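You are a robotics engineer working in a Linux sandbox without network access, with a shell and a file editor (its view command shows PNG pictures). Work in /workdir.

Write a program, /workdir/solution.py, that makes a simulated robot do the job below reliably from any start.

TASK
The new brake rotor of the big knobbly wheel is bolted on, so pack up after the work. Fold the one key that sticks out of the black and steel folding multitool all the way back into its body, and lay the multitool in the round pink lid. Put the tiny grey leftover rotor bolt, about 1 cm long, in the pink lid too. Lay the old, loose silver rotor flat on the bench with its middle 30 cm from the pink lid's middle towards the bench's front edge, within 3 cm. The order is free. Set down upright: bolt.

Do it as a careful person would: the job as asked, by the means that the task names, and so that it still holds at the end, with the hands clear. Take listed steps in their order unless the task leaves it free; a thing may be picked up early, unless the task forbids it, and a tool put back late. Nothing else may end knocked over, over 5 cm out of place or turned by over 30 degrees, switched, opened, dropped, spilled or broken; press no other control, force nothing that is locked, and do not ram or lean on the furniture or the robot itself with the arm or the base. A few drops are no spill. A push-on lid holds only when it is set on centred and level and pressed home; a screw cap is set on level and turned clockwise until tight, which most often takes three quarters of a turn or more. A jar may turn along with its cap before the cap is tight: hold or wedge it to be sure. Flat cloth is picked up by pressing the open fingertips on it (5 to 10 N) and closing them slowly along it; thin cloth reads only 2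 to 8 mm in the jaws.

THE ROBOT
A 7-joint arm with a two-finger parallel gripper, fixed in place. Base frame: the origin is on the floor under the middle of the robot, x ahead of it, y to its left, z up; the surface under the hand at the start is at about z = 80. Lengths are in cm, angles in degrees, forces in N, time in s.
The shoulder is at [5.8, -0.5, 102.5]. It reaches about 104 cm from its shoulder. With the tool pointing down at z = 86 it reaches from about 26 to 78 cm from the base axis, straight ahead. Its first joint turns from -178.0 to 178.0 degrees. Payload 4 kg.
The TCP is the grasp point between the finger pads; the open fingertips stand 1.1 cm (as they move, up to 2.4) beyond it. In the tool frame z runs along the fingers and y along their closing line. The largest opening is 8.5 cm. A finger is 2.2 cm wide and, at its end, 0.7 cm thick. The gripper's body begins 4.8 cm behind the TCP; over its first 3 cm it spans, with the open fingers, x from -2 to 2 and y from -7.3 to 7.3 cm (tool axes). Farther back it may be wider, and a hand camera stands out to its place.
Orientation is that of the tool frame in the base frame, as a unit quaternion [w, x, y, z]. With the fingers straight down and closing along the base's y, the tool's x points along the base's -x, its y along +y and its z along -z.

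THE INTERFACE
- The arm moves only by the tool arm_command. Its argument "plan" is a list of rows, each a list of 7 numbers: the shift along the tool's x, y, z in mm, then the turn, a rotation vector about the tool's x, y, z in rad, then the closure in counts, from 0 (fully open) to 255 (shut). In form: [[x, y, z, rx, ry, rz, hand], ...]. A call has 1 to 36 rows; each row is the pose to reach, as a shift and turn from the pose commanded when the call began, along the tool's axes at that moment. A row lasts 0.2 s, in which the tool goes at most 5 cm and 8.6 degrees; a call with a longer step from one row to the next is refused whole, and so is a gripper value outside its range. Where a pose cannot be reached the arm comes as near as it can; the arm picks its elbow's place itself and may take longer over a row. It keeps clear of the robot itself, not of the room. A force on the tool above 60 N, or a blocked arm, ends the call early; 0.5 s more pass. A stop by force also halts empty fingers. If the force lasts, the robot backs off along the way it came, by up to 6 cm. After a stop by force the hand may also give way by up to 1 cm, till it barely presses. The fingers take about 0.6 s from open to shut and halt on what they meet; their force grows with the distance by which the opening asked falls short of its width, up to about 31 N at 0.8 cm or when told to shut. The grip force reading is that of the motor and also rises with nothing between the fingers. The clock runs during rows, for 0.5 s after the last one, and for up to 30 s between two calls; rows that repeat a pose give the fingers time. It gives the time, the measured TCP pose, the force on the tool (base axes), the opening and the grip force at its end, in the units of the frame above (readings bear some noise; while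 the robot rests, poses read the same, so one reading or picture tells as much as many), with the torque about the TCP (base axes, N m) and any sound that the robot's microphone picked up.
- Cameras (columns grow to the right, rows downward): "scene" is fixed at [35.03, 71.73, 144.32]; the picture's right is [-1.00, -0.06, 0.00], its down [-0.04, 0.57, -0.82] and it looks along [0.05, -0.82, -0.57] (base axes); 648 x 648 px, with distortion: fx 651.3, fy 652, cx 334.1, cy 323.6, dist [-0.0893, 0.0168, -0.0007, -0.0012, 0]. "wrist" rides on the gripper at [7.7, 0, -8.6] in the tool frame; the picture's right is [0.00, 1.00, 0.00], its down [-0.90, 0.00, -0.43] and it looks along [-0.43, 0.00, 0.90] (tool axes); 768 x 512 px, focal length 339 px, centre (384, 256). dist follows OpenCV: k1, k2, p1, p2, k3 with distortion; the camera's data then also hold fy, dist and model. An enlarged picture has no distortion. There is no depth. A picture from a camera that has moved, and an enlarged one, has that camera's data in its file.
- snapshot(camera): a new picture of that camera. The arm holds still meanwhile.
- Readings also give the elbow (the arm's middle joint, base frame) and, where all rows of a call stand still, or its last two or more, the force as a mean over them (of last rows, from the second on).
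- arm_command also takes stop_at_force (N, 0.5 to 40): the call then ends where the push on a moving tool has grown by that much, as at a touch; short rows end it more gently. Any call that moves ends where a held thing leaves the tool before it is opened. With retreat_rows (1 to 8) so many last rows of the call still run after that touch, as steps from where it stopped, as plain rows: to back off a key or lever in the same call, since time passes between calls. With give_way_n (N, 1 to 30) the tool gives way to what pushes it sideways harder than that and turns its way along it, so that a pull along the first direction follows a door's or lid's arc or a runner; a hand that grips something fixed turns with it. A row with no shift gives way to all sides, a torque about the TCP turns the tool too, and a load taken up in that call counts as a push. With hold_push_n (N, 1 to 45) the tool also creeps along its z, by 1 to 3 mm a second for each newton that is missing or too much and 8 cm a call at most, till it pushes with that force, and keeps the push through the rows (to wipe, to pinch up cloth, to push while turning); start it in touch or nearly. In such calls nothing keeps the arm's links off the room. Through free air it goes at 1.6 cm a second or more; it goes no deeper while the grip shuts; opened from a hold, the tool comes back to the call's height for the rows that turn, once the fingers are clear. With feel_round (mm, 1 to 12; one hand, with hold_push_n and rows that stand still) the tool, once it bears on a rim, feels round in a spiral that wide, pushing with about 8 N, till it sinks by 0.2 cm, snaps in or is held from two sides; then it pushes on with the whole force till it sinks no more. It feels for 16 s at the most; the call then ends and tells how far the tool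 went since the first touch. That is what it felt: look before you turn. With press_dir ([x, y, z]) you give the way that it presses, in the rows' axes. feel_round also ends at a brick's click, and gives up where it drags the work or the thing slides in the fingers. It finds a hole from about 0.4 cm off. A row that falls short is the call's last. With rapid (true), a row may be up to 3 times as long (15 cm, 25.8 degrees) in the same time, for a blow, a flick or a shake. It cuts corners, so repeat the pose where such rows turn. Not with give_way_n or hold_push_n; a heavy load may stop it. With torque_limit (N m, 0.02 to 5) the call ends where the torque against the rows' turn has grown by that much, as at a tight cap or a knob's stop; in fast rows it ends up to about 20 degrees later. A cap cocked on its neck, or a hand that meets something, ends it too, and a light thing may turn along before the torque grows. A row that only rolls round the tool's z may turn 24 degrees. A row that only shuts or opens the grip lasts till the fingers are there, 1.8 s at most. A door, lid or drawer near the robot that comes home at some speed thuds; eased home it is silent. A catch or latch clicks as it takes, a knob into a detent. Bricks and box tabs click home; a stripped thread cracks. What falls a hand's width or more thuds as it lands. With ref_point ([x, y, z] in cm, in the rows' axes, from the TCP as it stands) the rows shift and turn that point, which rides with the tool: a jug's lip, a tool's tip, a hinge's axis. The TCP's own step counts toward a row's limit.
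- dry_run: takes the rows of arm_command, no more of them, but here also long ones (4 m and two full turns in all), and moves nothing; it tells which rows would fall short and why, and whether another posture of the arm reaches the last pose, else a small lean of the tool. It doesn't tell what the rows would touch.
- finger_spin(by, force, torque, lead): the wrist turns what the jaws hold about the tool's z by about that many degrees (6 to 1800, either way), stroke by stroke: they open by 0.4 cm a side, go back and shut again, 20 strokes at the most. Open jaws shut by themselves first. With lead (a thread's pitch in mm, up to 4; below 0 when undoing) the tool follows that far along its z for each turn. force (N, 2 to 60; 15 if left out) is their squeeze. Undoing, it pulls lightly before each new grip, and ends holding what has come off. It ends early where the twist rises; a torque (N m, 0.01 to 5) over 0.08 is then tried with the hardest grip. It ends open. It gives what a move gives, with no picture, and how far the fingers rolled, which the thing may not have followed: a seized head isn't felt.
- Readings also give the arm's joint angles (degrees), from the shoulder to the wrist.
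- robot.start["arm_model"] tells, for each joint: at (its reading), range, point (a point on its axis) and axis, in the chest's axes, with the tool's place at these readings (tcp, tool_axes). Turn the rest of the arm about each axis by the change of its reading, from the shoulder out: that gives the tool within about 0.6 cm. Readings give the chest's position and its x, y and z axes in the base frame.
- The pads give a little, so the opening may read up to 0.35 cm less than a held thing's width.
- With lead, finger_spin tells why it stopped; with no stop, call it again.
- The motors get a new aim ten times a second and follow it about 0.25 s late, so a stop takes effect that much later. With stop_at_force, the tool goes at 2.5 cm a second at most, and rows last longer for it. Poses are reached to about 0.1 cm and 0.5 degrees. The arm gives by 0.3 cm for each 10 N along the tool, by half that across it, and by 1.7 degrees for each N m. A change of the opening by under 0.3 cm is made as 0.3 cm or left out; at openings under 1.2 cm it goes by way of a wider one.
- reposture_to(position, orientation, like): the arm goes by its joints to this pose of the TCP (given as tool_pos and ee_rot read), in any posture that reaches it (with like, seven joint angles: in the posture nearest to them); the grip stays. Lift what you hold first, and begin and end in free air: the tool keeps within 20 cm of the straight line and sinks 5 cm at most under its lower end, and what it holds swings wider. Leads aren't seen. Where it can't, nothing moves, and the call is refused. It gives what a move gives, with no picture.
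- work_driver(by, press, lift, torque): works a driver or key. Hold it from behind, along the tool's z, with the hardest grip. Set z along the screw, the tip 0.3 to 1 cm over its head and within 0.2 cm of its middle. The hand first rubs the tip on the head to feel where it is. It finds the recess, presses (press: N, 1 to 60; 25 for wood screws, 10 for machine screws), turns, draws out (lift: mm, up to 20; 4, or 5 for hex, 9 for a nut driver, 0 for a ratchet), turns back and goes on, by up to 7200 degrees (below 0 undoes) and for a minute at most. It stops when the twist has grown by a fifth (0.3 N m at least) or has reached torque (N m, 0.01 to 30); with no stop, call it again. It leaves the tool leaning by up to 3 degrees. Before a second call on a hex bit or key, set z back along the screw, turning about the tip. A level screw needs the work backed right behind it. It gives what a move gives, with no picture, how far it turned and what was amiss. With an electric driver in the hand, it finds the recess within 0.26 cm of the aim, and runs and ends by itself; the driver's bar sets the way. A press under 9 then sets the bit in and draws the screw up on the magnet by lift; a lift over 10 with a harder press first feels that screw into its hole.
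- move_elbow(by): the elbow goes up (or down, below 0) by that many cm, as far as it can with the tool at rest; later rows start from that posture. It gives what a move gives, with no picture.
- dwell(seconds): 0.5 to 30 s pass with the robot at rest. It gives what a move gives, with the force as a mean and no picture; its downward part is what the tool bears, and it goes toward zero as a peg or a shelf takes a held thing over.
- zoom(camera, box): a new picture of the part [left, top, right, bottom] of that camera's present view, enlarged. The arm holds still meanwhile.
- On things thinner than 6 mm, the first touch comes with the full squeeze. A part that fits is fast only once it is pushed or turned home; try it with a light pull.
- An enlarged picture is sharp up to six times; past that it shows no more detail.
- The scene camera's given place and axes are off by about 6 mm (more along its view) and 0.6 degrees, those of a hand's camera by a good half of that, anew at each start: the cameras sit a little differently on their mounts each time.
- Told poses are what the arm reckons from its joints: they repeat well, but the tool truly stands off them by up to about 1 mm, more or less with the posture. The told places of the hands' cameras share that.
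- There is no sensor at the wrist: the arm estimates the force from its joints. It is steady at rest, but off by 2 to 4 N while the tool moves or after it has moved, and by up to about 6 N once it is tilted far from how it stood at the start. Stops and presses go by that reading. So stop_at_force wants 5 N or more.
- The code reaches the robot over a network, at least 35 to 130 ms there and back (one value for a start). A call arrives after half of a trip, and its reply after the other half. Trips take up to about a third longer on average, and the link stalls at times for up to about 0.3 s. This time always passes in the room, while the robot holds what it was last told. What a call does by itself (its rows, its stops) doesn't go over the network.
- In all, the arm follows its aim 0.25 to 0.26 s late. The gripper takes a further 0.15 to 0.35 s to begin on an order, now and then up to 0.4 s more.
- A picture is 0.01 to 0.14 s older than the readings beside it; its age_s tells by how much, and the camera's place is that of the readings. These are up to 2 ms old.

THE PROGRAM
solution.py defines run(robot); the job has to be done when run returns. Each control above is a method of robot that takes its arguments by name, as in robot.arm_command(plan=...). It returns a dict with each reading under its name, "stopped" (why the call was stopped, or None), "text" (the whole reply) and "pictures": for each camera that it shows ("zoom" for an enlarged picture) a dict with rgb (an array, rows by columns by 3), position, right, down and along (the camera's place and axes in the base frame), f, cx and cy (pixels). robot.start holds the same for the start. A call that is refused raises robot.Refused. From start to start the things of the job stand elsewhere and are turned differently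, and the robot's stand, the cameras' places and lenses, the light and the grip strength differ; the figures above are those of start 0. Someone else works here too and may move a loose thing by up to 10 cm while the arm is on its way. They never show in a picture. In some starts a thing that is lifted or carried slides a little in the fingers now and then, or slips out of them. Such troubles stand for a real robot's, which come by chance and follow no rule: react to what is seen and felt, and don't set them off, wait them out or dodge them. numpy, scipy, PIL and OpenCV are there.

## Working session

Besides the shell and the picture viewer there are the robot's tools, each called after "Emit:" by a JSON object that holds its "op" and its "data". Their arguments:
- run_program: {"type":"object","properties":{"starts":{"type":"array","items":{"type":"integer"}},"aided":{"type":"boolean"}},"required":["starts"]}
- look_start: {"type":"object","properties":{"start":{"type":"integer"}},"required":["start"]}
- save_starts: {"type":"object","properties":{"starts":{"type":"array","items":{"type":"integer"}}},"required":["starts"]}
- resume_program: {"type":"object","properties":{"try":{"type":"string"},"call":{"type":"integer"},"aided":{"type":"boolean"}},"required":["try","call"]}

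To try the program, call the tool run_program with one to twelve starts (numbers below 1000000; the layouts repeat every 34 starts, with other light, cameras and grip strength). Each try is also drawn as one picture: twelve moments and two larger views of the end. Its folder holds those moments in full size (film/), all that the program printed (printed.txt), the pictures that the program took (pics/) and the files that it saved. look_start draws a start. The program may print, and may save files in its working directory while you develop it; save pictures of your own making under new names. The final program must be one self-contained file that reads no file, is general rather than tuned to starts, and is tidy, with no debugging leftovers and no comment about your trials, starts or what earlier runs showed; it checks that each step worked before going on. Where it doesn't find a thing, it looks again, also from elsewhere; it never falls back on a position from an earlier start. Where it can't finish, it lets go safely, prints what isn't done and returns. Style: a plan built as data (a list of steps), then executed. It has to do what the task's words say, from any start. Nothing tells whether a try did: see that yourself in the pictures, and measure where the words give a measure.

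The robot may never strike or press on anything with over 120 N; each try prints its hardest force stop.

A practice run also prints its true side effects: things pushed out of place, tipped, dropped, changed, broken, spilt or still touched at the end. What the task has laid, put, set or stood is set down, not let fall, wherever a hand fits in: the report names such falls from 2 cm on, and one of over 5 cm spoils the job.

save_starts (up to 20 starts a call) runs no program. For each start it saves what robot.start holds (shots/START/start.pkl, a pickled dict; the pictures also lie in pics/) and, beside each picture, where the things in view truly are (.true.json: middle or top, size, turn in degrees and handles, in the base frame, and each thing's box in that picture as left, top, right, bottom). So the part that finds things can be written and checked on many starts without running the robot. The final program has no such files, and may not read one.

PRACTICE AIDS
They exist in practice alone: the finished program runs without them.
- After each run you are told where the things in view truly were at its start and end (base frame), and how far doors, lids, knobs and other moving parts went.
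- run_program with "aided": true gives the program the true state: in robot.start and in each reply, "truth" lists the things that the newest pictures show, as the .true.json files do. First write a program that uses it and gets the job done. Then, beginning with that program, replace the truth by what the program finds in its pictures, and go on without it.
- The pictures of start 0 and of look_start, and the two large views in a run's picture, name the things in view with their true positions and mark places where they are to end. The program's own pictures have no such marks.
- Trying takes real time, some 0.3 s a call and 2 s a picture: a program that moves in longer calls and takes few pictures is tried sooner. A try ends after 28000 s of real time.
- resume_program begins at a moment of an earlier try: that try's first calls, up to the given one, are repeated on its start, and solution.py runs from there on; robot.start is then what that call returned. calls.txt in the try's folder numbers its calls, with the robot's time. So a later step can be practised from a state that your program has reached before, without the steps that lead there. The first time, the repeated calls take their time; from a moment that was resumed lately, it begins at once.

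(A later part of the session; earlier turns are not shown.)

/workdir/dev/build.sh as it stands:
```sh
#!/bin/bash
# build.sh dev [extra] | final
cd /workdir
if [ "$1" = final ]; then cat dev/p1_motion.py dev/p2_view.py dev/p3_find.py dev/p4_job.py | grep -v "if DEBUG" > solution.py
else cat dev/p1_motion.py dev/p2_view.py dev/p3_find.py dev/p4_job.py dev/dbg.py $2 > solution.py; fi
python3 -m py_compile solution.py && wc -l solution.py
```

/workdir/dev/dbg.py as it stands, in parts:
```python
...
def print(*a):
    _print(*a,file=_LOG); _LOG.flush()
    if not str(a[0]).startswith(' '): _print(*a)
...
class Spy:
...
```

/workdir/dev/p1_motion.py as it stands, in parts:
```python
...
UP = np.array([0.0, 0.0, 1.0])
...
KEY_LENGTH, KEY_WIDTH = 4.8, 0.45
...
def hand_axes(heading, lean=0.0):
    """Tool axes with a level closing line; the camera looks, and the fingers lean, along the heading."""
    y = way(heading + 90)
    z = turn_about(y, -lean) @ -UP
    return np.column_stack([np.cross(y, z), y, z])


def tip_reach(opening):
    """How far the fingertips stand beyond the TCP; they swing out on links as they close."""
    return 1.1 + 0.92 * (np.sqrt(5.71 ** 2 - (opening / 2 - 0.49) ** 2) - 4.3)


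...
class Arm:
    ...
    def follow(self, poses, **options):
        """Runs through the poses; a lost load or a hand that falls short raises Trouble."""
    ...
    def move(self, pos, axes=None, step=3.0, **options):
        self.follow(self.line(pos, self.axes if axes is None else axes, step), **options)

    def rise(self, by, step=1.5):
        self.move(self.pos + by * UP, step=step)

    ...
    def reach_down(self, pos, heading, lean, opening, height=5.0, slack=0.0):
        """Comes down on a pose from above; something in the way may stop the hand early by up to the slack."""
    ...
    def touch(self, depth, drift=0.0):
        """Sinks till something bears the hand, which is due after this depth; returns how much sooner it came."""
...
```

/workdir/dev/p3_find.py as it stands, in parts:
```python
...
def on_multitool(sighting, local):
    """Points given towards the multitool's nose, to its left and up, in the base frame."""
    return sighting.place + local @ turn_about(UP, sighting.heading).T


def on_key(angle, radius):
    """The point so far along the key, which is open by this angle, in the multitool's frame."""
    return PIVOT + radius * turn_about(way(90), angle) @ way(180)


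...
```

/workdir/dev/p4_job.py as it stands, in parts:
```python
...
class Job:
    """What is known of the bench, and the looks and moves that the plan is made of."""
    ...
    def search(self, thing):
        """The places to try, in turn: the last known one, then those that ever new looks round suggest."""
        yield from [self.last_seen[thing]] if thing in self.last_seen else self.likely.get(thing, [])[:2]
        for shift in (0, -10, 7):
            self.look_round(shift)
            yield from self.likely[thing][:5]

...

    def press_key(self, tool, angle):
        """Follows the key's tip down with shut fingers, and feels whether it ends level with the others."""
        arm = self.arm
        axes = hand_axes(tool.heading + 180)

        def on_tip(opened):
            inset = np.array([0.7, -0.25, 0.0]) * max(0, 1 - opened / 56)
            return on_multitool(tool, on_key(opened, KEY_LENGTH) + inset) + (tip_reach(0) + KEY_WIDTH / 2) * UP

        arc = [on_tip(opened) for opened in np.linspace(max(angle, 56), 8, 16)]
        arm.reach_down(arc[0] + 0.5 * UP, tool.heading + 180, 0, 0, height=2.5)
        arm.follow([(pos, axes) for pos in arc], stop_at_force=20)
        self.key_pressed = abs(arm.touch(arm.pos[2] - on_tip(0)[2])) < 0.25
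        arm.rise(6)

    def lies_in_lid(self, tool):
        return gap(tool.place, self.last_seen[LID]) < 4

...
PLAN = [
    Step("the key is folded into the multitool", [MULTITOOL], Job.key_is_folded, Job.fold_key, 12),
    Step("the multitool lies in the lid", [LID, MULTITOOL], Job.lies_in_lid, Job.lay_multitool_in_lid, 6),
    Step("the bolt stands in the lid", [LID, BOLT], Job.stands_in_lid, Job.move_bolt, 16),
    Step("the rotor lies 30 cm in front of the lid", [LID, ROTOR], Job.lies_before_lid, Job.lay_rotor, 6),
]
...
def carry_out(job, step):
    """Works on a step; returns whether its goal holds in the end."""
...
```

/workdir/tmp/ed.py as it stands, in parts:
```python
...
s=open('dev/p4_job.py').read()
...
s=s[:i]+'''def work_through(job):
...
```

```bash
cd /workdir; python3 - <<'E'
import re,glob,numpy as np
R=[]
for d in sorted(glob.glob('runs/03[458]*')+glob.glob('runs/02[79]*')):
    prev=None; pressed=False
    for l in open(d+'/dbg.txt'):
        if '> press_key' in l: pressed=True
        m=re.search(r'multitool \(\[(\S+), (\S+), \S+\], (-?\d+),.* key (\S+)',l)
        if m:
            p=np.array([float(m[1]),float(m[2])]); h=np.radians(float(m[3]))
            if pressed: s=p-prev[0]; R.append((prev[1],round(s@[np.cos(h),np.sin(h)],2),round(s@[-np.sin(h),np.cos(h)],2),float(m[4]))); pressed=False
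            prev=p,float(m[4])
R=np.array(R); print(len(R),'along',np.sort(R[:,1]),'\nacross',R[:,2].min(),R[:,2].max()); print(R[np.argsort(-R[:,3])][:9])
E
```

```text
46 along [0.03 0.04 0.07 0.08 0.1  0.1  0.1  0.11 0.12 0.13 0.14 0.14 0.14 0.15
 0.16 0.16 0.17 0.17 0.18 0.18 0.18 0.21 0.22 0.22 0.23 0.24 0.24 0.27
 0.28 0.29 0.29 0.31 0.32 0.34 0.36 0.36 0.36 0.37 0.38 0.4  0.42 0.43
 0.43 0.45 0.45 0.46] 
across -0.33 0.05
[[ 5.95e+01  4.50e-01 -1.90e-01  2.60e+00]
 [ 5.76e+01  1.60e-01 -5.00e-02  6.00e-01]
 [ 5.66e+01  1.60e-01 -1.10e-01  6.00e-01]
 [ 5.50e+01  1.40e-01 -0.00e+00  5.00e-01]
 [ 5.85e+01  1.20e-01 -6.00e-02  4.00e-01]
 [ 5.60e+01  8.00e-02 -1.00e-02  3.00e-01]
 [ 2.60e+00  4.00e-02  5.00e-02  2.00e-01]
 [ 6.41e+01  1.30e-01 -3.00e-02  1.00e-01]
 [ 5.60e+01  3.80e-01 -1.00e-01 -0.00e+00]]
```

```bash
cd /workdir; cat > tmp/ed.py <<'E'
s=open('dev/p4_job.py').read()
i=s.index('    def press_key(self'); j=s.index('    def lies_in_lid')
s=s[:i]+'''    def press_key(self, tool, angle):
        """Follows the key's tip down with shut fingers, presses its shaft home, and feels whether it ends level."""
        arm = self.arm
        axes = hand_axes(tool.heading + 180)
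        above = (tip_reach(0) + KEY_WIDTH / 2) * UP
        arc = [on_multitool(tool, on_key(opened, KEY_LENGTH)) + above for opened in np.linspace(max(angle, 56), 14, 14)]
        home = on_multitool(tool, on_key(0, KEY_LENGTH - 1.3) - [0.0, 0.25, 0.0]) + above
        arm.reach_down(arc[0] + 0.5 * UP, tool.heading + 180, 0, 0, height=2.5)
        arm.follow([(pos, axes) for pos in arc], stop_at_force=20)
        arm.rise(0.4)
        arm.move(np.append(home[:2], arm.pos[2]), axes, step=0.5)
        self.key_pressed = abs(arm.touch(arm.pos[2] - home[2])) < 0.2
        arm.rise(6)

'''+s[j:]
open('dev/p4_job.py','w').write(s)
E
python3 tmp/ed.py; cat > dev/x11.py <<'E'

def run(robot):
    robot=Spy(robot); job=Job(robot); print(carry_out(job,PLAN[0]))
E
dev/build.sh dev dev/x11.py
```

```text
1038 solution.py
```

Emit:
{"op": "run_program", "data": {"starts": [78227,72,62,54,52,57820], "aided": true}}

```text
start 78227: the program ran to its end; ended at 131 s after 72 calls; force stops 0; side effects: none; picture: runs/040_start78227/film.png
truly, at the start (base frame, cm): star key middle [56.2, 12.4, 81.4], turned to 152.0 degrees (shut 0.0, open 180.0); folding multitool middle [59.2, 9.1, 80.7], turned 122.0 degrees; pink lid top [80.9, 34.5, 80.2], turned -45.0 degrees; spare bolt middle [51.4, 13.6, 80.5], turned -7.0 degrees; slotted brake rotor middle [38.9, 60.1, 80.1], turned -45.0 degrees; front bench boards top [35.4, 35.4, 80.0], turned -45.0 degrees; thinnest hex key middle [59.2, 6.6, 80.7], turned to -0.0 degrees (shut 0.0, open 180.0); five millimetre key middle [59.6, 7.9, 80.7], turned to -0.0 degrees (shut 0.0, open 180.0); four millimetre key middle [60.7, 8.2, 80.7], turned to -0.0 degrees (shut 0.0, open 180.0); cross-head key middle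 [58.5, 10.8, 80.7], turned to -0.0 degrees (shut 0.0, open 180.0); three millimetre key middle [59.3, 11.5, 80.7], turned to -0.0 degrees (shut 0.0, open 180.0)
truly, at the end (base frame, cm): star key middle [48.8, 24.1, 80.7], turned to 0.2 degrees (shut 0.0, open 180.0); folding multitool middle [50.1, 25.4, 80.7], turned -163.0 degrees; pink lid top [80.9, 34.5, 80.2], turned -45.0 degrees; spare bolt middle [51.4, 13.6, 80.5], turned -7.0 degrees; slotted brake rotor middle [38.9, 60.1, 80.1], turned -45.0 degrees; front bench boards top [35.4, 35.4, 80.0], turned -45.0 degrees; thinnest hex key middle [52.6, 24.7, 80.7], turned to -0.0 degrees (shut 0.0, open 180.0); four millimetre key middle [51.4, 26.6, 80.7], turned to -0.0 degrees (shut 0.0, open 180.0); five millimetre key middle [51.4, 25.5, 80.7], turned to -0.0 degrees (shut 0.0, open 180.0); cross-head key middle [48.3, 25.1, 80.7], turned to -0.0 degrees (shut 0.0, open 180.0); three millimetre key middle [47.9, 26.1, 80.7], turned to -0.0 degrees (shut 0.0, open 180.0); pink tub lid middle [80.9, 34.5, 80.6], turned -45.0 degrees; cable adjuster middle [86.3, 43.8, 80.4], turned 177.0 degrees; combination pliers middle [93.2, 28.5, 80.5], turned -128.0 degrees; pliers handle middle [94.2, 27.1, 80.5], turned to 0.0 degrees (shut 0.0, open 32.0)
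truly, parts that move: star key turns from 0 (shut) to 180 (open) degrees: 152 at the start, 0.2 to 152.1 on the way, 0.2 at the end; thinnest hex key turns from 0 (shut) to 180 (open) degrees: -0 at the start, -0 to -0 on the way, -0 at the end; five millimetre key turns from 0 (shut) to 180 (open) degrees: -0 at the start, -0 to -0 on the way, -0 at the end; four millimetre key turns from 0 (shut) to 180 (open) degrees: -0 at the start, -0 to -0 on the way, -0 at the end; cross-head key turns from 0 (shut) to 180 (open) degrees: -0 at the start, -0 to -0 on the way, -0 at the end; three millimetre key turns from 0 (shut) to 180 (open) degrees: -0 at the start, -0 to -0 on the way, -0 at the end; pliers handle turns from 0 (shut) to 32 (open) degrees: 0 at the start, 0 to 0 on the way, 0 at the end
True

start 72: the program ran to its end; ended at 128 s after 71 calls; force stops 0; side effects: none; picture: runs/040_start72/film.png
truly, at the start (base frame, cm): star key middle [50.7, 27.1, 81.4], turned to 152.0 degrees (shut 0.0, open 180.0); folding multitool middle [47.1, 29.7, 80.7], turned -46.0 degrees; pink lid top [77.3, 38.1, 80.2], turned -45.0 degrees; spare bolt middle [49.6, 11.9, 80.5], turned -124.0 degrees; slotted brake rotor middle [35.8, 63.0, 80.1], turned 133.0 degrees; front bench boards top [31.8, 38.9, 80.0], turned -45.0 degrees; four millimetre key middle [45.4, 30.3, 80.7], turned to -0.0 degrees (shut 0.0, open 180.0); five millimetre key middle [46.4, 30.8, 80.7], turned to -0.0 degrees (shut 0.0, open 180.0); thinnest hex key middle [46.6, 32.2, 80.7], turned to -0.0 degrees (shut 0.0, open 180.0); three millimetre key middle [47.4, 27.4, 80.7], turned to -0.0 degrees (shut 0.0, open 180.0); cross-head key middle [48.1, 28.3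, 80.7], turned to -0.0 degrees (shut 0.0, open 180.0)
truly, at the end (base frame, cm): star key middle [47.1, 28.0, 80.7], turned to 0.5 degrees (shut 0.0, open 180.0); folding multitool middle [48.3, 29.3, 80.7], turned -160.0 degrees; pink lid top [77.3, 38.1, 80.2], turned -45.0 degrees; spare bolt middle [49.6, 11.9, 80.5], turned -124.0 degrees; slotted brake rotor middle [35.8, 63.0, 80.1], turned 133.0 degrees; front bench boards top [31.8, 38.9, 80.0], turned -45.0 degrees; thinnest hex key middle [50.8, 28.8, 80.7], turned to -0.0 degrees (shut 0.0, open 180.0); four millimetre key middle [49.5, 30.6, 80.7], turned to -0.0 degrees (shut 0.0, open 180.0); five millimetre key middle [49.6, 29.5, 80.7], turned to -0.0 degrees (shut 0.0, open 180.0); cross-head key middle [46.6, 29.0, 80.7], turned to -0.0 degrees (shut 0.0, open 180.0); three millimetre key middle [46.0, 29.9, 80.7], turned to -0.0 degrees (shut 0.0, open 180.0); pink tub lid middle [77.3, 38.1, 80.6], turned -45.0 degrees; cable adjuster middle [82.7, 47.4, 80.4], turned 177.0 degrees; combination pliers middle [89.6, 32.1, 80.5], turned -128.0 degrees; pliers handle middle [90.7, 30.6, 80.5], turned to 0.0 degrees (shut 0.0, open 32.0); long cap bolt middle [94.3, 31.0, 80.3], turned -122.0 degrees
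truly, parts that move: star key turns from 0 (shut) to 180 (open) degrees: 152 at the start, 0.5 to 152.1 on the way, 0.5 at the end; four millimetre key turns from 0 (shut) to 180 (open) degrees: -0 at the start, -0 to -0 on the way, -0 at the end; five millimetre key turns from 0 (shut) to 180 (open) degrees: -0 at the start, -0 to -0 on the way, -0 at the end; thinnest hex key turns from 0 (shut) to 180 (open) degrees: -0 at the start, -0 to -0 on the way, -0 at the end; three millimetre key turns from 0 (shut) to 180 (open) degrees: -0 at the start, -0 to -0 on the way, -0 at the end; cross-head key turns from 0 (shut) to 180 (open) degrees: -0 at the start, -0 to -0 on the way, -0 at the end; pliers handle turns from 0 (shut) to 32 (open) degrees: 0 at the start, 0 to 0 on the way, 0 at the end
True

start 62: the program ran to its end; ended at 135 s after 73 calls; force stops 0; side effects: none; picture: runs/040_start62/film.png
truly, at the start (base frame, cm): star key middle [40.2, -8.4, 81.4], turned to 152.0 degrees (shut 0.0, open 180.0); folding multitool middle [44.5, -7.0, 80.7], turned -173.0 degrees; pink lid top [71.6, -32.8, 80.2], turned -90.0 degrees; spare bolt middle [37.8, -45.9, 80.5], turned -166.0 degrees; slotted brake rotor middle [60.3, 15.8, 80.1], turned 94.0 degrees; front bench boards top [40.0, 0.0, 80.0], turned -90.0 degrees; thinnest hex key middle [46.8, -8.1, 80.7], turned to -0.0 degrees (shut 0.0, open 180.0); five millimetre key middle [45.8, -7.1, 80.7], turned to -0.0 degrees (shut 0.0, open 180.0); four millimetre key middle [45.9, -6.0, 80.7], turned to -0.0 degrees (shut 0.0, open 180.0); cross-head key middle [42.7, -7.0, 80.7], turned to -0.0 degrees (shut 0.0, open 180.0); three millimetre key middle [42.4, -5.9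, 80.7], turned to -0.0 degrees (shut 0.0, open 180.0); pink tub lid middle [71.6, -32.8, 80.6], turned -90.0 degrees; cable adjuster middle [81.9, -30.0, 80.4], turned 132.0 degrees; combination pliers middle [76.1, -45.7, 80.5], turned -173.0 degrees; pliers handle middle [75.7, -47.5, 80.5], turned to 0.0 degrees (shut 0.0, open 32.0)
truly, at the end (base frame, cm): star key middle [51.8, -7.7, 80.7], turned to 0.4 degrees (shut 0.0, open 180.0); folding multitool middle [53.6, -7.6, 80.7], turned 155.0 degrees; pink lid top [71.6, -32.8, 80.2], turned -90.0 degrees; slotted brake rotor middle [60.3, 15.8, 80.1], turned 94.0 degrees; front bench boards top [40.0, 0.0, 80.0], turned -90.0 degrees; thinnest hex key middle [55.0, -9.7, 80.7], turned to -0.0 degrees (shut 0.0, open 180.0); four millimetre key middle [55.3, -7.5, 80.7], turned to -0.0 degrees (shut 0.0, open 180.0); five millimetre key middle [54.6, -8.4, 80.7], turned to -0.0 degrees (shut 0.0, open 180.0); cross-head key middle [52.1, -6.6, 80.7], turned to -0.0 degrees (shut 0.0, open 180.0); three millimetre key middle [52.4, -5.6, 80.7], turned to -0.0 degrees (shut 0.0, open 180.0); pink tub lid middle [71.6, -32.8, 80.6], turned -90.0 degrees; cable adjuster middle [81.9, -30.0, 80.4], turned 132.0 degrees; mountain bike wheel middle [86.3, -0.1, 116.5], turned -88.0 degrees; combination pliers middle [76.1, -45.7, 80.5], turned -173.0 degrees; pliers handle middle [75.7, -47.5, 80.5], turned to 0.0 degrees (shut 0.0, open 32.0)
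truly, parts that move: star key turns from 0 (shut) to 180 (open) degrees: 152 at the start, 0.4 to 152.1 on the way, 0.4 at the end; thinnest hex key turns from 0 (shut) to 180 (open) degrees: -0 at the start, -0 to -0 on the way, -0 at the end; five millimetre key turns from 0 (shut) to 180 (open) degrees: -0 at the start, -0 to -0 on the way, -0 at the end; four millimetre key turns from 0 (shut) to 180 (open) degrees: -0 at the start, -0 to -0 on the way, -0 at the end; cross-head key turns from 0 (shut) to 180 (open) degrees: -0 at the start, -0 to -0 on the way, -0 at the end; three millimetre key turns from 0 (shut) to 180 (open) degrees: -0 at the start, -0 to -0 on the way, -0 at the end; pliers handle turns from 0 (shut) to 32 (open) degrees: 0 at the start, 0 to 0 on the way, 0 at the end
True

start 54: the program ran to its end; ended at 124 s after 75 calls; force stops 0; side effects: none; picture: runs/040_start54/film.png
truly, at the start (base frame, cm): star key middle [36.0, 44.2, 81.4], turned to 152.0 degrees (shut 0.0, open 180.0); folding multitool middle [37.1, 39.8, 80.7], turned 93.0 degrees; pink lid top [70.3, 38.1, 80.2], turned -45.0 degrees; spare bolt middle [63.6, 12.0, 80.5], turned 143.0 degrees; slotted brake rotor middle [25.9, 63.3, 80.1], turned -114.0 degrees; front bench boards top [24.7, 38.9, 80.0], turned -45.0 degrees; thinnest hex key middle [35.9, 37.6, 80.7], turned to -0.0 degrees (shut 0.0, open 180.0); five millimetre key middle [36.9, 38.6, 80.7], turned to -0.0 degrees (shut 0.0, open 180.0); four millimetre key middle [38.0, 38.3, 80.7], turned to -0.0 degrees (shut 0.0, open 180.0); cross-head key middle [37.3, 41.6, 80.7], turned to -0.0 degrees (shut 0.0, open 180.0); three millimetre key middle [38.3, 41.8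, 80.7], turned to -0.0 degrees (shut 0.0, open 180.0)
truly, at the end (base frame, cm): star key middle [37.4, 38.1, 80.7], turned to 0.4 degrees (shut 0.0, open 180.0); folding multitool middle [38.3, 39.7, 80.7], turned -144.0 degrees; pink lid top [70.3, 38.1, 80.2], turned -45.0 degrees; spare bolt middle [63.6, 12.0, 80.5], turned 143.0 degrees; slotted brake rotor middle [25.9, 63.3, 80.1], turned -114.0 degrees; front bench boards top [24.7, 38.9, 80.0], turned -45.0 degrees; thinnest hex key middle [40.8, 39.9, 80.7], turned to -0.0 degrees (shut 0.0, open 180.0); four millimetre key middle [39.1, 41.3, 80.7], turned to -0.0 degrees (shut 0.0, open 180.0); five millimetre key middle [39.5, 40.2, 80.7], turned to -0.0 degrees (shut 0.0, open 180.0); cross-head key middle [36.7, 38.9, 80.7], turned to -0.0 degrees (shut 0.0, open 180.0); three millimetre key middle [35.9, 39.6, 80.7], turned to -0.0 degrees (shut 0.0, open 180.0); pink tub lid middle [70.3, 38.1, 80.6], turned -45.0 degrees; cable adjuster middle [75.6, 47.4, 80.4], turned 177.0 degrees; mountain bike wheel middle [57.5, 71.6, 116.5], turned -43.0 degrees; combination pliers middle [82.6, 32.1, 80.5], turned -128.0 degrees
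truly, parts that move: star key turns from 0 (shut) to 180 (open) degrees: 152 at the start, 0.4 to 152.1 on the way, 0.4 at the end; thinnest hex key turns from 0 (shut) to 180 (open) degrees: -0 at the start, -0 to -0 on the way, -0 at the end; five millimetre key turns from 0 (shut) to 180 (open) degrees: -0 at the start, -0 to -0 on the way, -0 at the end; four millimetre key turns from 0 (shut) to 180 (open) degrees: -0 at the start, -0 to -0 on the way, -0 at the end; cross-head key turns from 0 (shut) to 180 (open) degrees: -0 at the start, -0 to -0 on the way, -0 at the end; three millimetre key turns from 0 (shut) to 180 (open) degrees: -0 at the start, -0 to -0 on the way, -0 at the end; pliers handle turns from 0 (shut) to 32 (open) degrees: 0 at the start, 0 to 0 on the way, 0 at the end
True

start 52: the program ran to its end; ended at 121 s after 74 calls; force stops 0; side effects: none; picture: runs/040_start52/film.png
truly, at the start (base frame, cm): star key middle [43.7, 18.0, 81.4], turned to 152.0 degrees (shut 0.0, open 180.0); folding multitool middle [46.9, 14.8, 80.7], turned 125.0 degrees; pink lid top [73.8, 41.6, 80.2], turned -45.0 degrees; spare bolt middle [55.8, 33.3, 80.5], turned -109.0 degrees; slotted brake rotor middle [31.8, 67.2, 80.1], turned -45.0 degrees; front bench boards top [28.3, 42.4, 80.0], turned -45.0 degrees; three millimetre key middle [46.9, 17.1, 80.7], turned to -0.0 degrees (shut 0.0, open 180.0); cross-head key middle [46.1, 16.4, 80.7], turned to -0.0 degrees (shut 0.0, open 180.0); four millimetre key middle [48.4, 14.0, 80.7], turned to -0.0 degrees (shut 0.0, open 180.0); five millimetre key middle [47.4, 13.6, 80.7], turned to -0.0 degrees (shut 0.0, open 180.0); thinnest hex key middle [47.0, 12.3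, 80.7], turned to -0.0 degrees (shut 0.0, open 180.0); pink tub lid middle [73.8, 41.6, 80.6], turned -45.0 degrees; cable adjuster middle [79.2, 50.9, 80.4], turned 177.0 degrees; combination pliers middle [86.1, 35.6, 80.5], turned -128.0 degrees; pliers handle middle [87.1, 34.2, 80.5], turned to 0.0 degrees (shut 0.0, open 32.0)
truly, at the end (base frame, cm): star key middle [48.8, 18.0, 80.7], turned to 0.4 degrees (shut 0.0, open 180.0); folding multitool middle [50.3, 19.0, 80.7], turned -172.0 degrees; pink lid top [73.8, 41.6, 80.2], turned -45.0 degrees; spare bolt middle [55.8, 33.3, 80.5], turned -109.0 degrees; slotted brake rotor middle [31.8, 67.2, 80.1], turned -45.0 degrees; thinnest hex key middle [52.6, 18.0, 80.7], turned to -0.0 degrees (shut 0.0, open 180.0); four millimetre key middle [51.7, 20.0, 80.7], turned to -0.0 degrees (shut 0.0, open 180.0); five millimetre key middle [51.6, 18.9, 80.7], turned to -0.0 degrees (shut 0.0, open 180.0); cross-head key middle [48.5, 19.0, 80.7], turned to -0.0 degrees (shut 0.0, open 180.0); three millimetre key middle [48.2, 20.1, 80.7], turned to -0.0 degrees (shut 0.0, open 180.0); pink tub lid middle [73.8, 41.6, 80.6], turned -45.0 degrees; pink rag middle [85.9, 12.5, 81.4], its own corners [[75.5, 23.3, 80.3], [91.5, 4.1, 80.3], [94.7, 1.1, 80.6], [89.3, 25.3, 80.5]], 38% lying open; combination pliers middle [86.1, 35.6, 80.5], turned -128.0 degrees; pliers handle middle [87.1, 34.2, 80.5], turned to 0.0 degrees (shut 0.0, open 32.0); long cap bolt middle [90.8, 34.5, 80.3], turned -122.0 degrees; cable adjuster middle [79.2, 50.9, 80.4], turned 177.0 degrees
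truly, parts that move: star key turns from 0 (shut) to 180 (open) degrees: 152 at the start, 0.4 to 152.1 on the way, 0.4 at the end; three millimetre key turns from 0 (shut) to 180 (open) degrees: -0 at the start, -0 to -0 on the way, -0 at the end; cross-head key turns from 0 (shut) to 180 (open) degrees: -0 at the start, -0 to -0 on the way, -0 at the end; four millimetre key turns from 0 (shut) to 180 (open) degrees: -0 at the start, -0 to -0 on the way, -0 at the end; five millimetre key turns from 0 (shut) to 180 (open) degrees: -0 at the start, -0 to -0 on the way, -0 at the end; thinnest hex key turns from 0 (shut) to 180 (open) degrees: -0 at the start, -0 to -0 on the way, -0 at the end; pliers handle turns from 0 (shut) to 32 (open) degrees: 0 at the start, 0 to 0 on the way, 0 at the end
True

start 57820: the program ran to its end; ended at 121 s after 75 calls; force stops 0; side effects: none; picture: runs/040_start57820/film.png
truly, at the start (base frame, cm): star key middle [36.0, 44.2, 81.4], turned to 152.0 degrees (shut 0.0, open 180.0); folding multitool middle [37.1, 39.8, 80.7], turned 93.0 degrees; pink lid top [70.3, 38.1, 80.2], turned -45.0 degrees; spare bolt middle [63.6, 12.0, 80.5], turned 143.0 degrees; slotted brake rotor middle [25.9, 63.3, 80.1], turned -114.0 degrees; front bench boards top [24.7, 38.9, 80.0], turned -45.0 degrees; thinnest hex key middle [35.9, 37.6, 80.7], turned to -0.0 degrees (shut 0.0, open 180.0); four millimetre key middle [38.0, 38.3, 80.7], turned to -0.0 degrees (shut 0.0, open 180.0); five millimetre key middle [36.9, 38.6, 80.7], turned to -0.0 degrees (shut 0.0, open 180.0); three millimetre key middle [38.3, 41.8, 80.7], turned to -0.0 degrees (shut 0.0, open 180.0); cross-head key middle [37.3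, 41.6, 80.7], turned to -0.0 degrees (shut 0.0, open 180.0); pink rag middle [82.4, 9.0, 81.4], its own corners [[72.0, 19.8, 80.3], [88.0, 0.5, 80.3], [91.2, -2.4, 80.6], [85.7, 21.7, 80.5]], 38% lying open
truly, at the end (base frame, cm): star key middle [36.9, 38.1, 80.7], turned to 0.4 degrees (shut 0.0, open 180.0); folding multitool middle [37.7, 39.7, 80.7], turned -143.0 degrees; pink lid top [70.3, 38.1, 80.2], turned -45.0 degrees; spare bolt middle [63.6, 12.0, 80.5], turned 143.0 degrees; slotted brake rotor middle [25.9, 63.3, 80.1], turned -114.0 degrees; front bench boards top [24.7, 38.9, 80.0], turned -45.0 degrees; thinnest hex key middle [40.3, 39.9, 80.7], turned to -0.0 degrees (shut 0.0, open 180.0); four millimetre key middle [38.5, 41.2, 80.7], turned to -0.0 degrees (shut 0.0, open 180.0); five millimetre key middle [38.9, 40.2, 80.7], turned to -0.0 degrees (shut 0.0, open 180.0); cross-head key middle [36.2, 38.8, 80.7], turned to -0.0 degrees (shut 0.0, open 180.0); three millimetre key middle [35.4, 39.6, 80.7], turned to -0.0 degrees (shut 0.0, open 180.0); pink tub lid middle [70.3, 38.1, 80.6], turned -45.0 degrees; cable adjuster middle [75.6, 47.4, 80.4], turned 177.0 degrees; mountain bike wheel middle [57.5, 71.6, 116.5], turned -43.0 degrees; combination pliers middle [82.6, 32.1, 80.5], turned -128.0 degrees
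truly, parts that move: star key turns from 0 (shut) to 180 (open) degrees: 152 at the start, 0.4 to 152.1 on the way, 0.4 at the end; thinnest hex key turns from 0 (shut) to 180 (open) degrees: -0 at the start, -0 to -0 on the way, -0 at the end; four millimetre key turns from 0 (shut) to 180 (open) degrees: -0 at the start, -0 to -0 on the way, -0 at the end; five millimetre key turns from 0 (shut) to 180 (open) degrees: -0 at the start, -0 to -0 on the way, -0 at the end; three millimetre key turns from 0 (shut) to 180 (open) degrees: -0 at the start, -0 to -0 on the way, -0 at the end; cross-head key turns from 0 (shut) to 180 (open) degrees: -0 at the start, -0 to -0 on the way, -0 at the end
True
```

```bash
cd /workdir; cat > tmp/press.py <<'E'
import re,glob,sys,numpy as np
for d in sorted(glob.glob(sys.argv[1])):
    prev=None; pressed=False
    for l in open(d+'/dbg.txt'):
        if '> press_key' in l: pressed=True
        if l.startswith('  touch'): t=l.split()[1]
        m=re.search(r'multitool \(\[(\S+), (\S+), \S+\], (-?\d+),.* key (\S+)',l)
        if m:
            p=np.array([float(m[1]),float(m[2])]); h=np.radians(float(m[3]))
            if pressed: s=p-prev[0]; print(d,'from',prev[1],'slide',round(s@[np.cos(h),np.sin(h)],2),round(s@[-np.sin(h),np.cos(h)],2),'touch',t,'key',m[4]); pressed=False
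            prev=p,float(m[4])
E
python3 tmp/press.py 'runs/040*'
```

```text
runs/040_start52 from 59.7 slide 0.04 -0.04 touch 0.01 key 0.4
runs/040_start54 from 58.4 slide 0.18 0.06 touch 0.08 key 0.4
runs/040_start57820 from 58.2 slide 0.09 0.0 touch 0.05 key 0.4
runs/040_start62 from 56.9 slide -0.0 -0.07 touch 0.05 key 0.4
runs/040_start72 from 59.8 slide 0.09 0.1 touch 0.11 key 0.5
runs/040_start78227 from 62.1 slide 0.24 -0.02 touch 0.04 key 0.2
```

```bash
cd /workdir && cat dev/build.sh && dev/build.sh final && wc solution.py && awk 'length>120' solution.py | wc -l && grep -n -i "debug\|truth\|open(" solution.py | head; diff dev/final_v1.py solution.py
```

```text
#!/bin/bash
# build.sh dev [extra] | final
cd /workdir
if [ "$1" = final ]; then cat dev/p1_motion.py dev/p2_view.py dev/p3_find.py dev/p4_job.py | grep -v "if DEBUG" > solution.py
else cat dev/p1_motion.py dev/p2_view.py dev/p3_find.py dev/p4_job.py dev/dbg.py $2 > solution.py; fi
python3 -m py_compile solution.py && wc -l solution.py
966 solution.py
  966  5398 45460 solution.py
0
783c783
<         """Follows the key's tip down with shut fingers, and feels whether it ends level with the others."""
---
>         """Follows the key's tip down with shut fingers, presses its shaft home, and feels whether it ends level."""
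786,791c786,788
< 
<         def on_tip(opened):
<             inset = np.array([0.7, -0.25, 0.0]) * max(0, 1 - opened / 56)
<             return on_multitool(tool, on_key(opened, KEY_LENGTH) + inset) + (tip_reach(0) + KEY_WIDTH / 2) * UP
< 
<         arc = [on_tip(opened) for opened in np.linspace(max(angle, 56), 8, 16)]
---
>         above = (tip_reach(0) + KEY_WIDTH / 2) * UP
>         arc = [on_multitool(tool, on_key(opened, KEY_LENGTH)) + above for opened in np.linspace(max(angle, 56), 14, 14)]
>         home = on_multitool(tool, on_key(0, KEY_LENGTH - 1.3) - [0.0, 0.25, 0.0]) + above
794c791,793
<         self.key_pressed = abs(arm.touch(arm.pos[2] - on_tip(0)[2])) < 0.25
---
>         arm.rise(0.4)
>         arm.move(np.append(home[:2], arm.pos[2]), axes, step=0.5)
>         self.key_pressed = abs(arm.touch(arm.pos[2] - home[2])) < 0.2
```

```bash
cd /workdir && sed -n 1,330p solution.py
```

```text
"""Pack up after a rotor change: fold the multitool, put it and the spare bolt into the pink lid,
and lay the old rotor 30 cm in front of the lid.  Lengths are in cm, angles in degrees."""

from collections import namedtuple
from contextlib import suppress
from itertools import product

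import cv2
import numpy as np
from scipy.ndimage import map_coordinates
from scipy.optimize import least_squares, minimize
from scipy.spatial.transform import Rotation

UP = np.array([0.0, 0.0, 1.0])
BENCH_Z = 80.0
FREE_DEPTH, FREE_RADIUS = 47.0, 78.0        # the bench is clear of the wheel and in reach this far

# The hand and its camera.
FULL_OPEN = 8.5
HALF_PAD = 1.1
PAD_CORNER, FINGER_THICKNESS = 0.4, 0.7
CAMERA_IN_TOOL = np.array([7.7, 0.0, -8.6])
CAMERA_PITCH = 25.6
FINGER_SLOPE = 0.07     # rays that point further down the picture may meet the fingers
AIM_PITCH = 11.0        # a thing is looked at this far ahead of the fingers' direction
WRIST_TO_TCP = 31.0
LEAST_STRETCH, MOST_STRETCH = 26.0, 73.0    # from the shoulder to the wrist
EASY_RADIUS = 51.0
LEAST_TWIST, EASY_TWIST = -320.0, -15.0     # headings, from the arm's own direction
LAST_JOINT_UNTWISTED = 172.0
LEAN = 25.0             # reaches the lid, and brings a corner of each pad down to the bench
CARRY = 2.4
BOLT_OPENING = 1.9
# Ways to pinch a bolt off the ground: a lean, and how far from the pads' lowest corner the bolt then is.
BOLT_PINCHES = ((-15, 0.6), (-25, 0.3), (-35, 0.13), (-1, 1.1), (-8, 0.3), (-1, 0.35), (-1, 1.85), (-8, 1.8))

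# The things.
LID_RADIUS, LID_WALL, LID_RIM, LID_FLOOR = 9.75, 0.5, 1.2, 0.2
TOOL_LENGTH, TOOL_WIDTH = 7.6, 3.9
PIVOT = np.array([3.1, 0.8, 0.7])       # the key's hinge: to the nose, to the left, up
KEY_LENGTH, KEY_WIDTH = 4.8, 0.45
UPRIGHT, LYING = 0, 74                  # the bolt's tilts
HEAD_HEIGHTS = {UPRIGHT: 0.87, LYING: 0.45}
HEAD_WIDTH, RECESS_RADIUS = 0.9, 0.19
BOLT_PROFILE = np.array([(radius, 0.0, height) for radius, height in (
    (0, 0), (0.19, 0), (0.24, 0.06), (0.24, 0.8), (0.45, 0.8), (0.45, 0.92), (0.4, 1.03), (0.28, 1.1), (0, 1.1))])
ROTOR_RADIUS, ROTOR_THICKNESS = 8.0, 0.2
ROTOR_FROM_LID = 30.0


class Trouble(Exception):
    """A step did not go as planned; it may be tried again."""


class Lost(Trouble):
    """A thing cannot be found, so there is no use in trying again."""


# ---------------------------------------------------------------- geometry

def way(angle):
    """The level unit vector at this compass angle."""
    return np.array([np.cos(np.radians(angle)), np.sin(np.radians(angle)), 0.0])


def bearing(vector):
    return float(np.degrees(np.arctan2(vector[1], vector[0])))


def wrap(angle, lowest=-180.0, period=360.0):
    return (angle - lowest) % period + lowest


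def at_height(point, height):
    """The point straight over or under this one, so high above the bench."""
    return np.array([point[0], point[1], BENCH_Z + height])


def gap(a, b):
    """The level distance between two points."""
    return float(np.hypot(a[0] - b[0], a[1] - b[1]))


def turn_about(axis, angle):
    return Rotation.from_rotvec(np.asarray(axis) * np.radians(angle)).as_matrix()


def hand_axes(heading, lean=0.0):
    """Tool axes with a level closing line; the camera looks, and the fingers lean, along the heading."""
    y = way(heading + 90)
    z = turn_about(y, -lean) @ -UP
    return np.column_stack([np.cross(y, z), y, z])


def tip_reach(opening):
    """How far the fingertips stand beyond the TCP; they swing out on links as they close."""
    return 1.1 + 0.92 * (np.sqrt(5.71 ** 2 - (opening / 2 - 0.49) ** 2) - 4.3)


def tcp_for_corner(point, axes, opening):
    """Where the TCP is when the point lies between the lowest corners of the leaning pads."""
    low_side = -1 if axes[2, 0] > 0.01 else 1
    return point - axes @ [low_side * HALF_PAD, 0.0, tip_reach(opening)]


# ---------------------------------------------------------------- the arm

class Arm:
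    """Straight, guarded and checked moves on top of arm_command."""

    def __init__(self, robot):
        self.robot = robot
        self.counts = 0
        self.held = None        # the opening while a thing is held
        self.shoulder = np.add(robot.start["chest position"], robot.start["arm_model"]["point"][1])
        self.note(robot.start)

    def note(self, reply):
        w, x, y, z = reply["ee_rot"]
        self.pos = np.array(reply["tool_pos"], float)
        self.axes = Rotation.from_quat([x, y, z, w]).as_matrix()
        self.opening = reply["opening"]
        self.squeeze = reply["grasp_force"]
        self.joints = reply["joint angles"]
        return reply["stopped"]

    @property
    def heading(self):
        return bearing(self.axes[:, 1]) - 90

    @property
    def lean(self):
        return float(np.degrees(np.arctan2(self.axes[:, 2] @ way(self.heading), -self.axes[2, 2])))

    def outward(self, point):
        return bearing(point - self.shoulder)

    def easy_heading(self, point):
        return self.outward(point) + EASY_TWIST

    def either_way(self, point, heading):
        """This heading or its opposite, whichever the last joint reaches more easily."""
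        return wrap(heading, self.outward(point) - 172, 180)

    def stretch(self, pos, axes):
        return np.linalg.norm(pos - WRIST_TO_TCP * axes[:, 2] - self.shoulder)

    def reaches(self, pos, axes):
        return LEAST_STRETCH < self.stretch(pos, axes) < MOST_STRETCH - 1.5

    def first_reached(self, point, stances):
        """The first of these pairs of a heading and a lean with which the hand gets to a point."""
        for heading, lean in stances:
            if self.reaches(point, hand_axes(heading, lean)):
                return heading, lean
        raise Trouble("it is out of reach")

    def send(self, poses, **options):
        """One call through these poses; returns why it was stopped, if it was."""
        plan = [[*map(float, self.axes.T @ (pos - self.pos) * 10),
                 *map(float, Rotation.from_matrix(self.axes.T @ axes).as_rotvec()), self.counts]
                for pos, axes in poses]
        return self.note(self.robot.arm_command(plan=plan, **options))

    def check_load(self):
        if self.held is not None and abs(self.opening - self.held) > 0.4:
            self.held = None
            raise Trouble("it slipped out of the fingers")

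    def follow(self, poses, **options):
        """Runs through the poses; a lost load or a hand that falls short raises Trouble."""
        for first in range(0, len(poses), 36):
            part = poses[first:first + 36]
            stopped = self.send(part, **options)
            self.check_load()
            miss = np.linalg.norm(self.pos - part[-1][0])
            twist = np.degrees(Rotation.from_matrix(self.axes.T @ part[-1][1]).magnitude())
            if miss > 0.8 or twist > 3:
                raise Trouble(f"the hand fell short by {miss:.1f} cm ({stopped or 'out of reach'})")

    def line(self, pos, axes, step):
        turn = Rotation.from_matrix(self.axes.T @ axes).as_rotvec()
        rows = int(max(np.linalg.norm(pos - self.pos) / step, np.degrees(np.linalg.norm(turn)) / 7)) + 1
        return [(self.pos + (pos - self.pos) * share, self.axes @ Rotation.from_rotvec(turn * share).as_matrix())
                for share in np.arange(1, rows + 1) / rows]

    def move(self, pos, axes=None, step=3.0, **options):
        self.follow(self.line(pos, self.axes if axes is None else axes, step), **options)

    def rise(self, by, step=1.5):
        self.move(self.pos + by * UP, step=step)

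    def polar(self, pos, heading, lean, least_twist):
        """A pose as its radius and angle round the shoulder, its height, and the hand's twist and lean."""
        twist = wrap(heading - self.outward(pos), least_twist)
        return np.array([gap(pos, self.shoulder), self.outward(pos), pos[2] - BENCH_Z, twist, lean])

    def sweep(self, start, end, step):
        change = end - start
        length = np.linalg.norm([change[0], np.radians(change[1]) * max(start[0], end[0]), change[2]])
        rows = int(max(length / step, np.hypot(change[1] + change[3], change[4]) / 7)) + 1
        return [(at_height(self.shoulder + radius * way(angle), height), hand_axes(angle + twist, lean))
                for radius, angle, height, twist, lean in np.linspace(start, end, rows + 1)[1:]]

    def travel(self, pos, heading, lean=0.0, step=4.0):
        """Goes round the shoulder and turns the hand the way that its last joint allows, nearer in if need be."""
        start = self.polar(self.pos, self.heading, self.lean, self.joints[6] - LAST_JOINT_UNTWISTED - 180)
        end = self.polar(pos, heading, lean, LEAST_TWIST)
        poses = self.sweep(start, end, step)
        if max(self.stretch(*pose) for pose in poses) > MOST_STRETCH:
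            stops = [start, np.append(EASY_RADIUS, start[1:]), np.append(EASY_RADIUS, end[1:]), end]
            poses = [pose for leg in zip(stops, stops[1:]) for pose in self.sweep(*leg, step)]
        self.follow(poses)

    def settle(self, pos, axes, within=0.07):
        """Works off what joint friction has left of the way to a pose."""
        for _ in range(3):
            if np.linalg.norm(self.pos - pos) < within:
                break
            self.move(pos, axes)

    def reach_down(self, pos, heading, lean, opening, height=5.0, slack=0.0):
        """Comes down on a pose from above; something in the way may stop the hand early by up to the slack."""
        axes = hand_axes(heading, lean)
        self.travel(pos + height * UP, heading, lean)
        self.grip(opening)
        stopped = self.send(self.line(pos, axes, 0.4), stop_at_force=12)
        short = self.pos[2] - pos[2]
        if short < 0.3:
            self.settle(pos, axes)
        elif short < slack:
            self.send([(self.pos + (0.1 if stopped else 0.1 + short) * UP, axes)])
        else:
            raise Trouble("something is in the way of the fingers")

    def touch(self, depth, drift=0.0):
        """Sinks till something bears the hand, which is due after this depth; returns how much sooner it came."""
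        start, axes = self.pos, self.axes
        for _ in range(6):
            sunk = start[2] - self.pos[2]
            poses = self.line(start + (max(sunk, depth) + 0.45) * (drift - UP), axes, 0.05)[:36]
            stopped = self.send(poses, stop_at_force=9)
            self.check_load()
            lag = self.pos - poses[-1][0]
            if stopped and start[2] - self.pos[2] < sunk + 0.05:
                break
            if not stopped and lag[2] > 0.28:
                self.send([(self.pos + lag, self.axes)])
                break
        return depth - (start[2] - self.pos[2])

    def grip(self, opening):
        counts = int(np.clip(round(255 * (1 - opening / FULL_OPEN)), 0, 255))
        if counts != self.counts:
            self.counts = counts
            self.send([(self.pos, self.axes)] * 2)

    def take(self, narrowest, widest):
        """Closes on a thing and checks that it has a width between these two."""
        self.grip(narrowest - 1.0)
        if not narrowest < self.opening < widest or self.squeeze < 5:
            raise Trouble(f"the fingers missed it and read {self.opening:.1f} cm")
        self.held = self.opening

    def release(self):
        self.held = None
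        self.grip(self.opening + 1.3)

    def stand_up(self):
        """Draws the hand up and in, to an elbow-up posture with the last joint well inside its range."""
        self.send(self.line(at_height(self.pos, max(12, self.pos[2] - BENCH_Z)), self.axes, 1.0))
        angle = self.outward(self.pos)
        home = at_height(self.shoulder + 42 * way(angle), 31)
        self.send(self.line(home, self.axes, 3.0))
        x, y, z, w = map(float, Rotation.from_matrix(hand_axes(angle - 90)).as_quat())
        with suppress(self.robot.Refused):
            self.note(self.robot.reposture_to(position=home.tolist(), orientation=[w, x, y, z],
                                              like=[angle, 15, 0, 80, 0, 85, 90]))


# ---------------------------------------------------------------- pictures

class View:
    """A picture of the hand camera, with the camera's true place on its mount worked in."""

    def __init__(self, picture, mount):
        self.rgb = picture["rgb"]
        told = np.column_stack([picture["right"], picture["down"], picture["along"]])
        self.position = picture["position"] + told @ mount[:3]
        self.axes = told @ turn_about(UP, mount[3])
        self.f = picture["f"]
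        self.centre = np.array([picture["cx"], picture["cy"]]) - 0.5
        self.size = np.array(picture["rgb"].shape[1::-1])

    def project(self, points):
        local = (points - self.position) @ self.axes
        return self.centre + self.f * local[..., :2] / np.maximum(local[..., 2:], 0.1)

    def locate(self, pixels, height):
        """Where the rays through these pixels come down to a height above the bench."""
        slopes = (pixels - self.centre) / self.f
        rays = np.concatenate([slopes, np.ones_like(slopes[..., :1])], -1) @ self.axes.T
        return self.position + rays * (BENCH_Z + height - self.position[2]) / rays[..., 2:]

    def shows(self, points):
        """Whether the points lie in the picture, clear of the fingers."""
        pixels = self.project(points)
        inside = ((pixels > 0) & (pixels < self.size - 1)).all(-1)
        return inside & ((pixels[..., 1] - self.centre[1]) / self.f < FINGER_SLOPE)

    def sample(self, image, points):
        pixels = self.project(points).astype(np.float32)
        return cv2.remap(image, pixels, None, cv2.INTER_LINEAR, borderMode=cv2.BORDER_REPLICATE)


def grid(middle, half, step, height=0.0):
    """Points of a level square, as seen from above with x to the right."""
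    offsets = np.arange(-round(half / step), round(half / step) + 1) * step
    x, y = np.meshgrid(middle[0] + offsets, middle[1] + offsets)
    return np.dstack([x, y, np.full_like(x, BENCH_Z + height)])


def blur(image, sigma):
    return cv2.GaussianBlur(image.astype(np.float32), (0, 0), sigma)


def rounded(corners, radius):
    """Points round a flat shape that reaches a radius beyond these corners."""
    angles = np.radians(np.arange(0, 360, 15))
    ring = radius * np.column_stack([np.cos(angles), np.sin(angles)])
```

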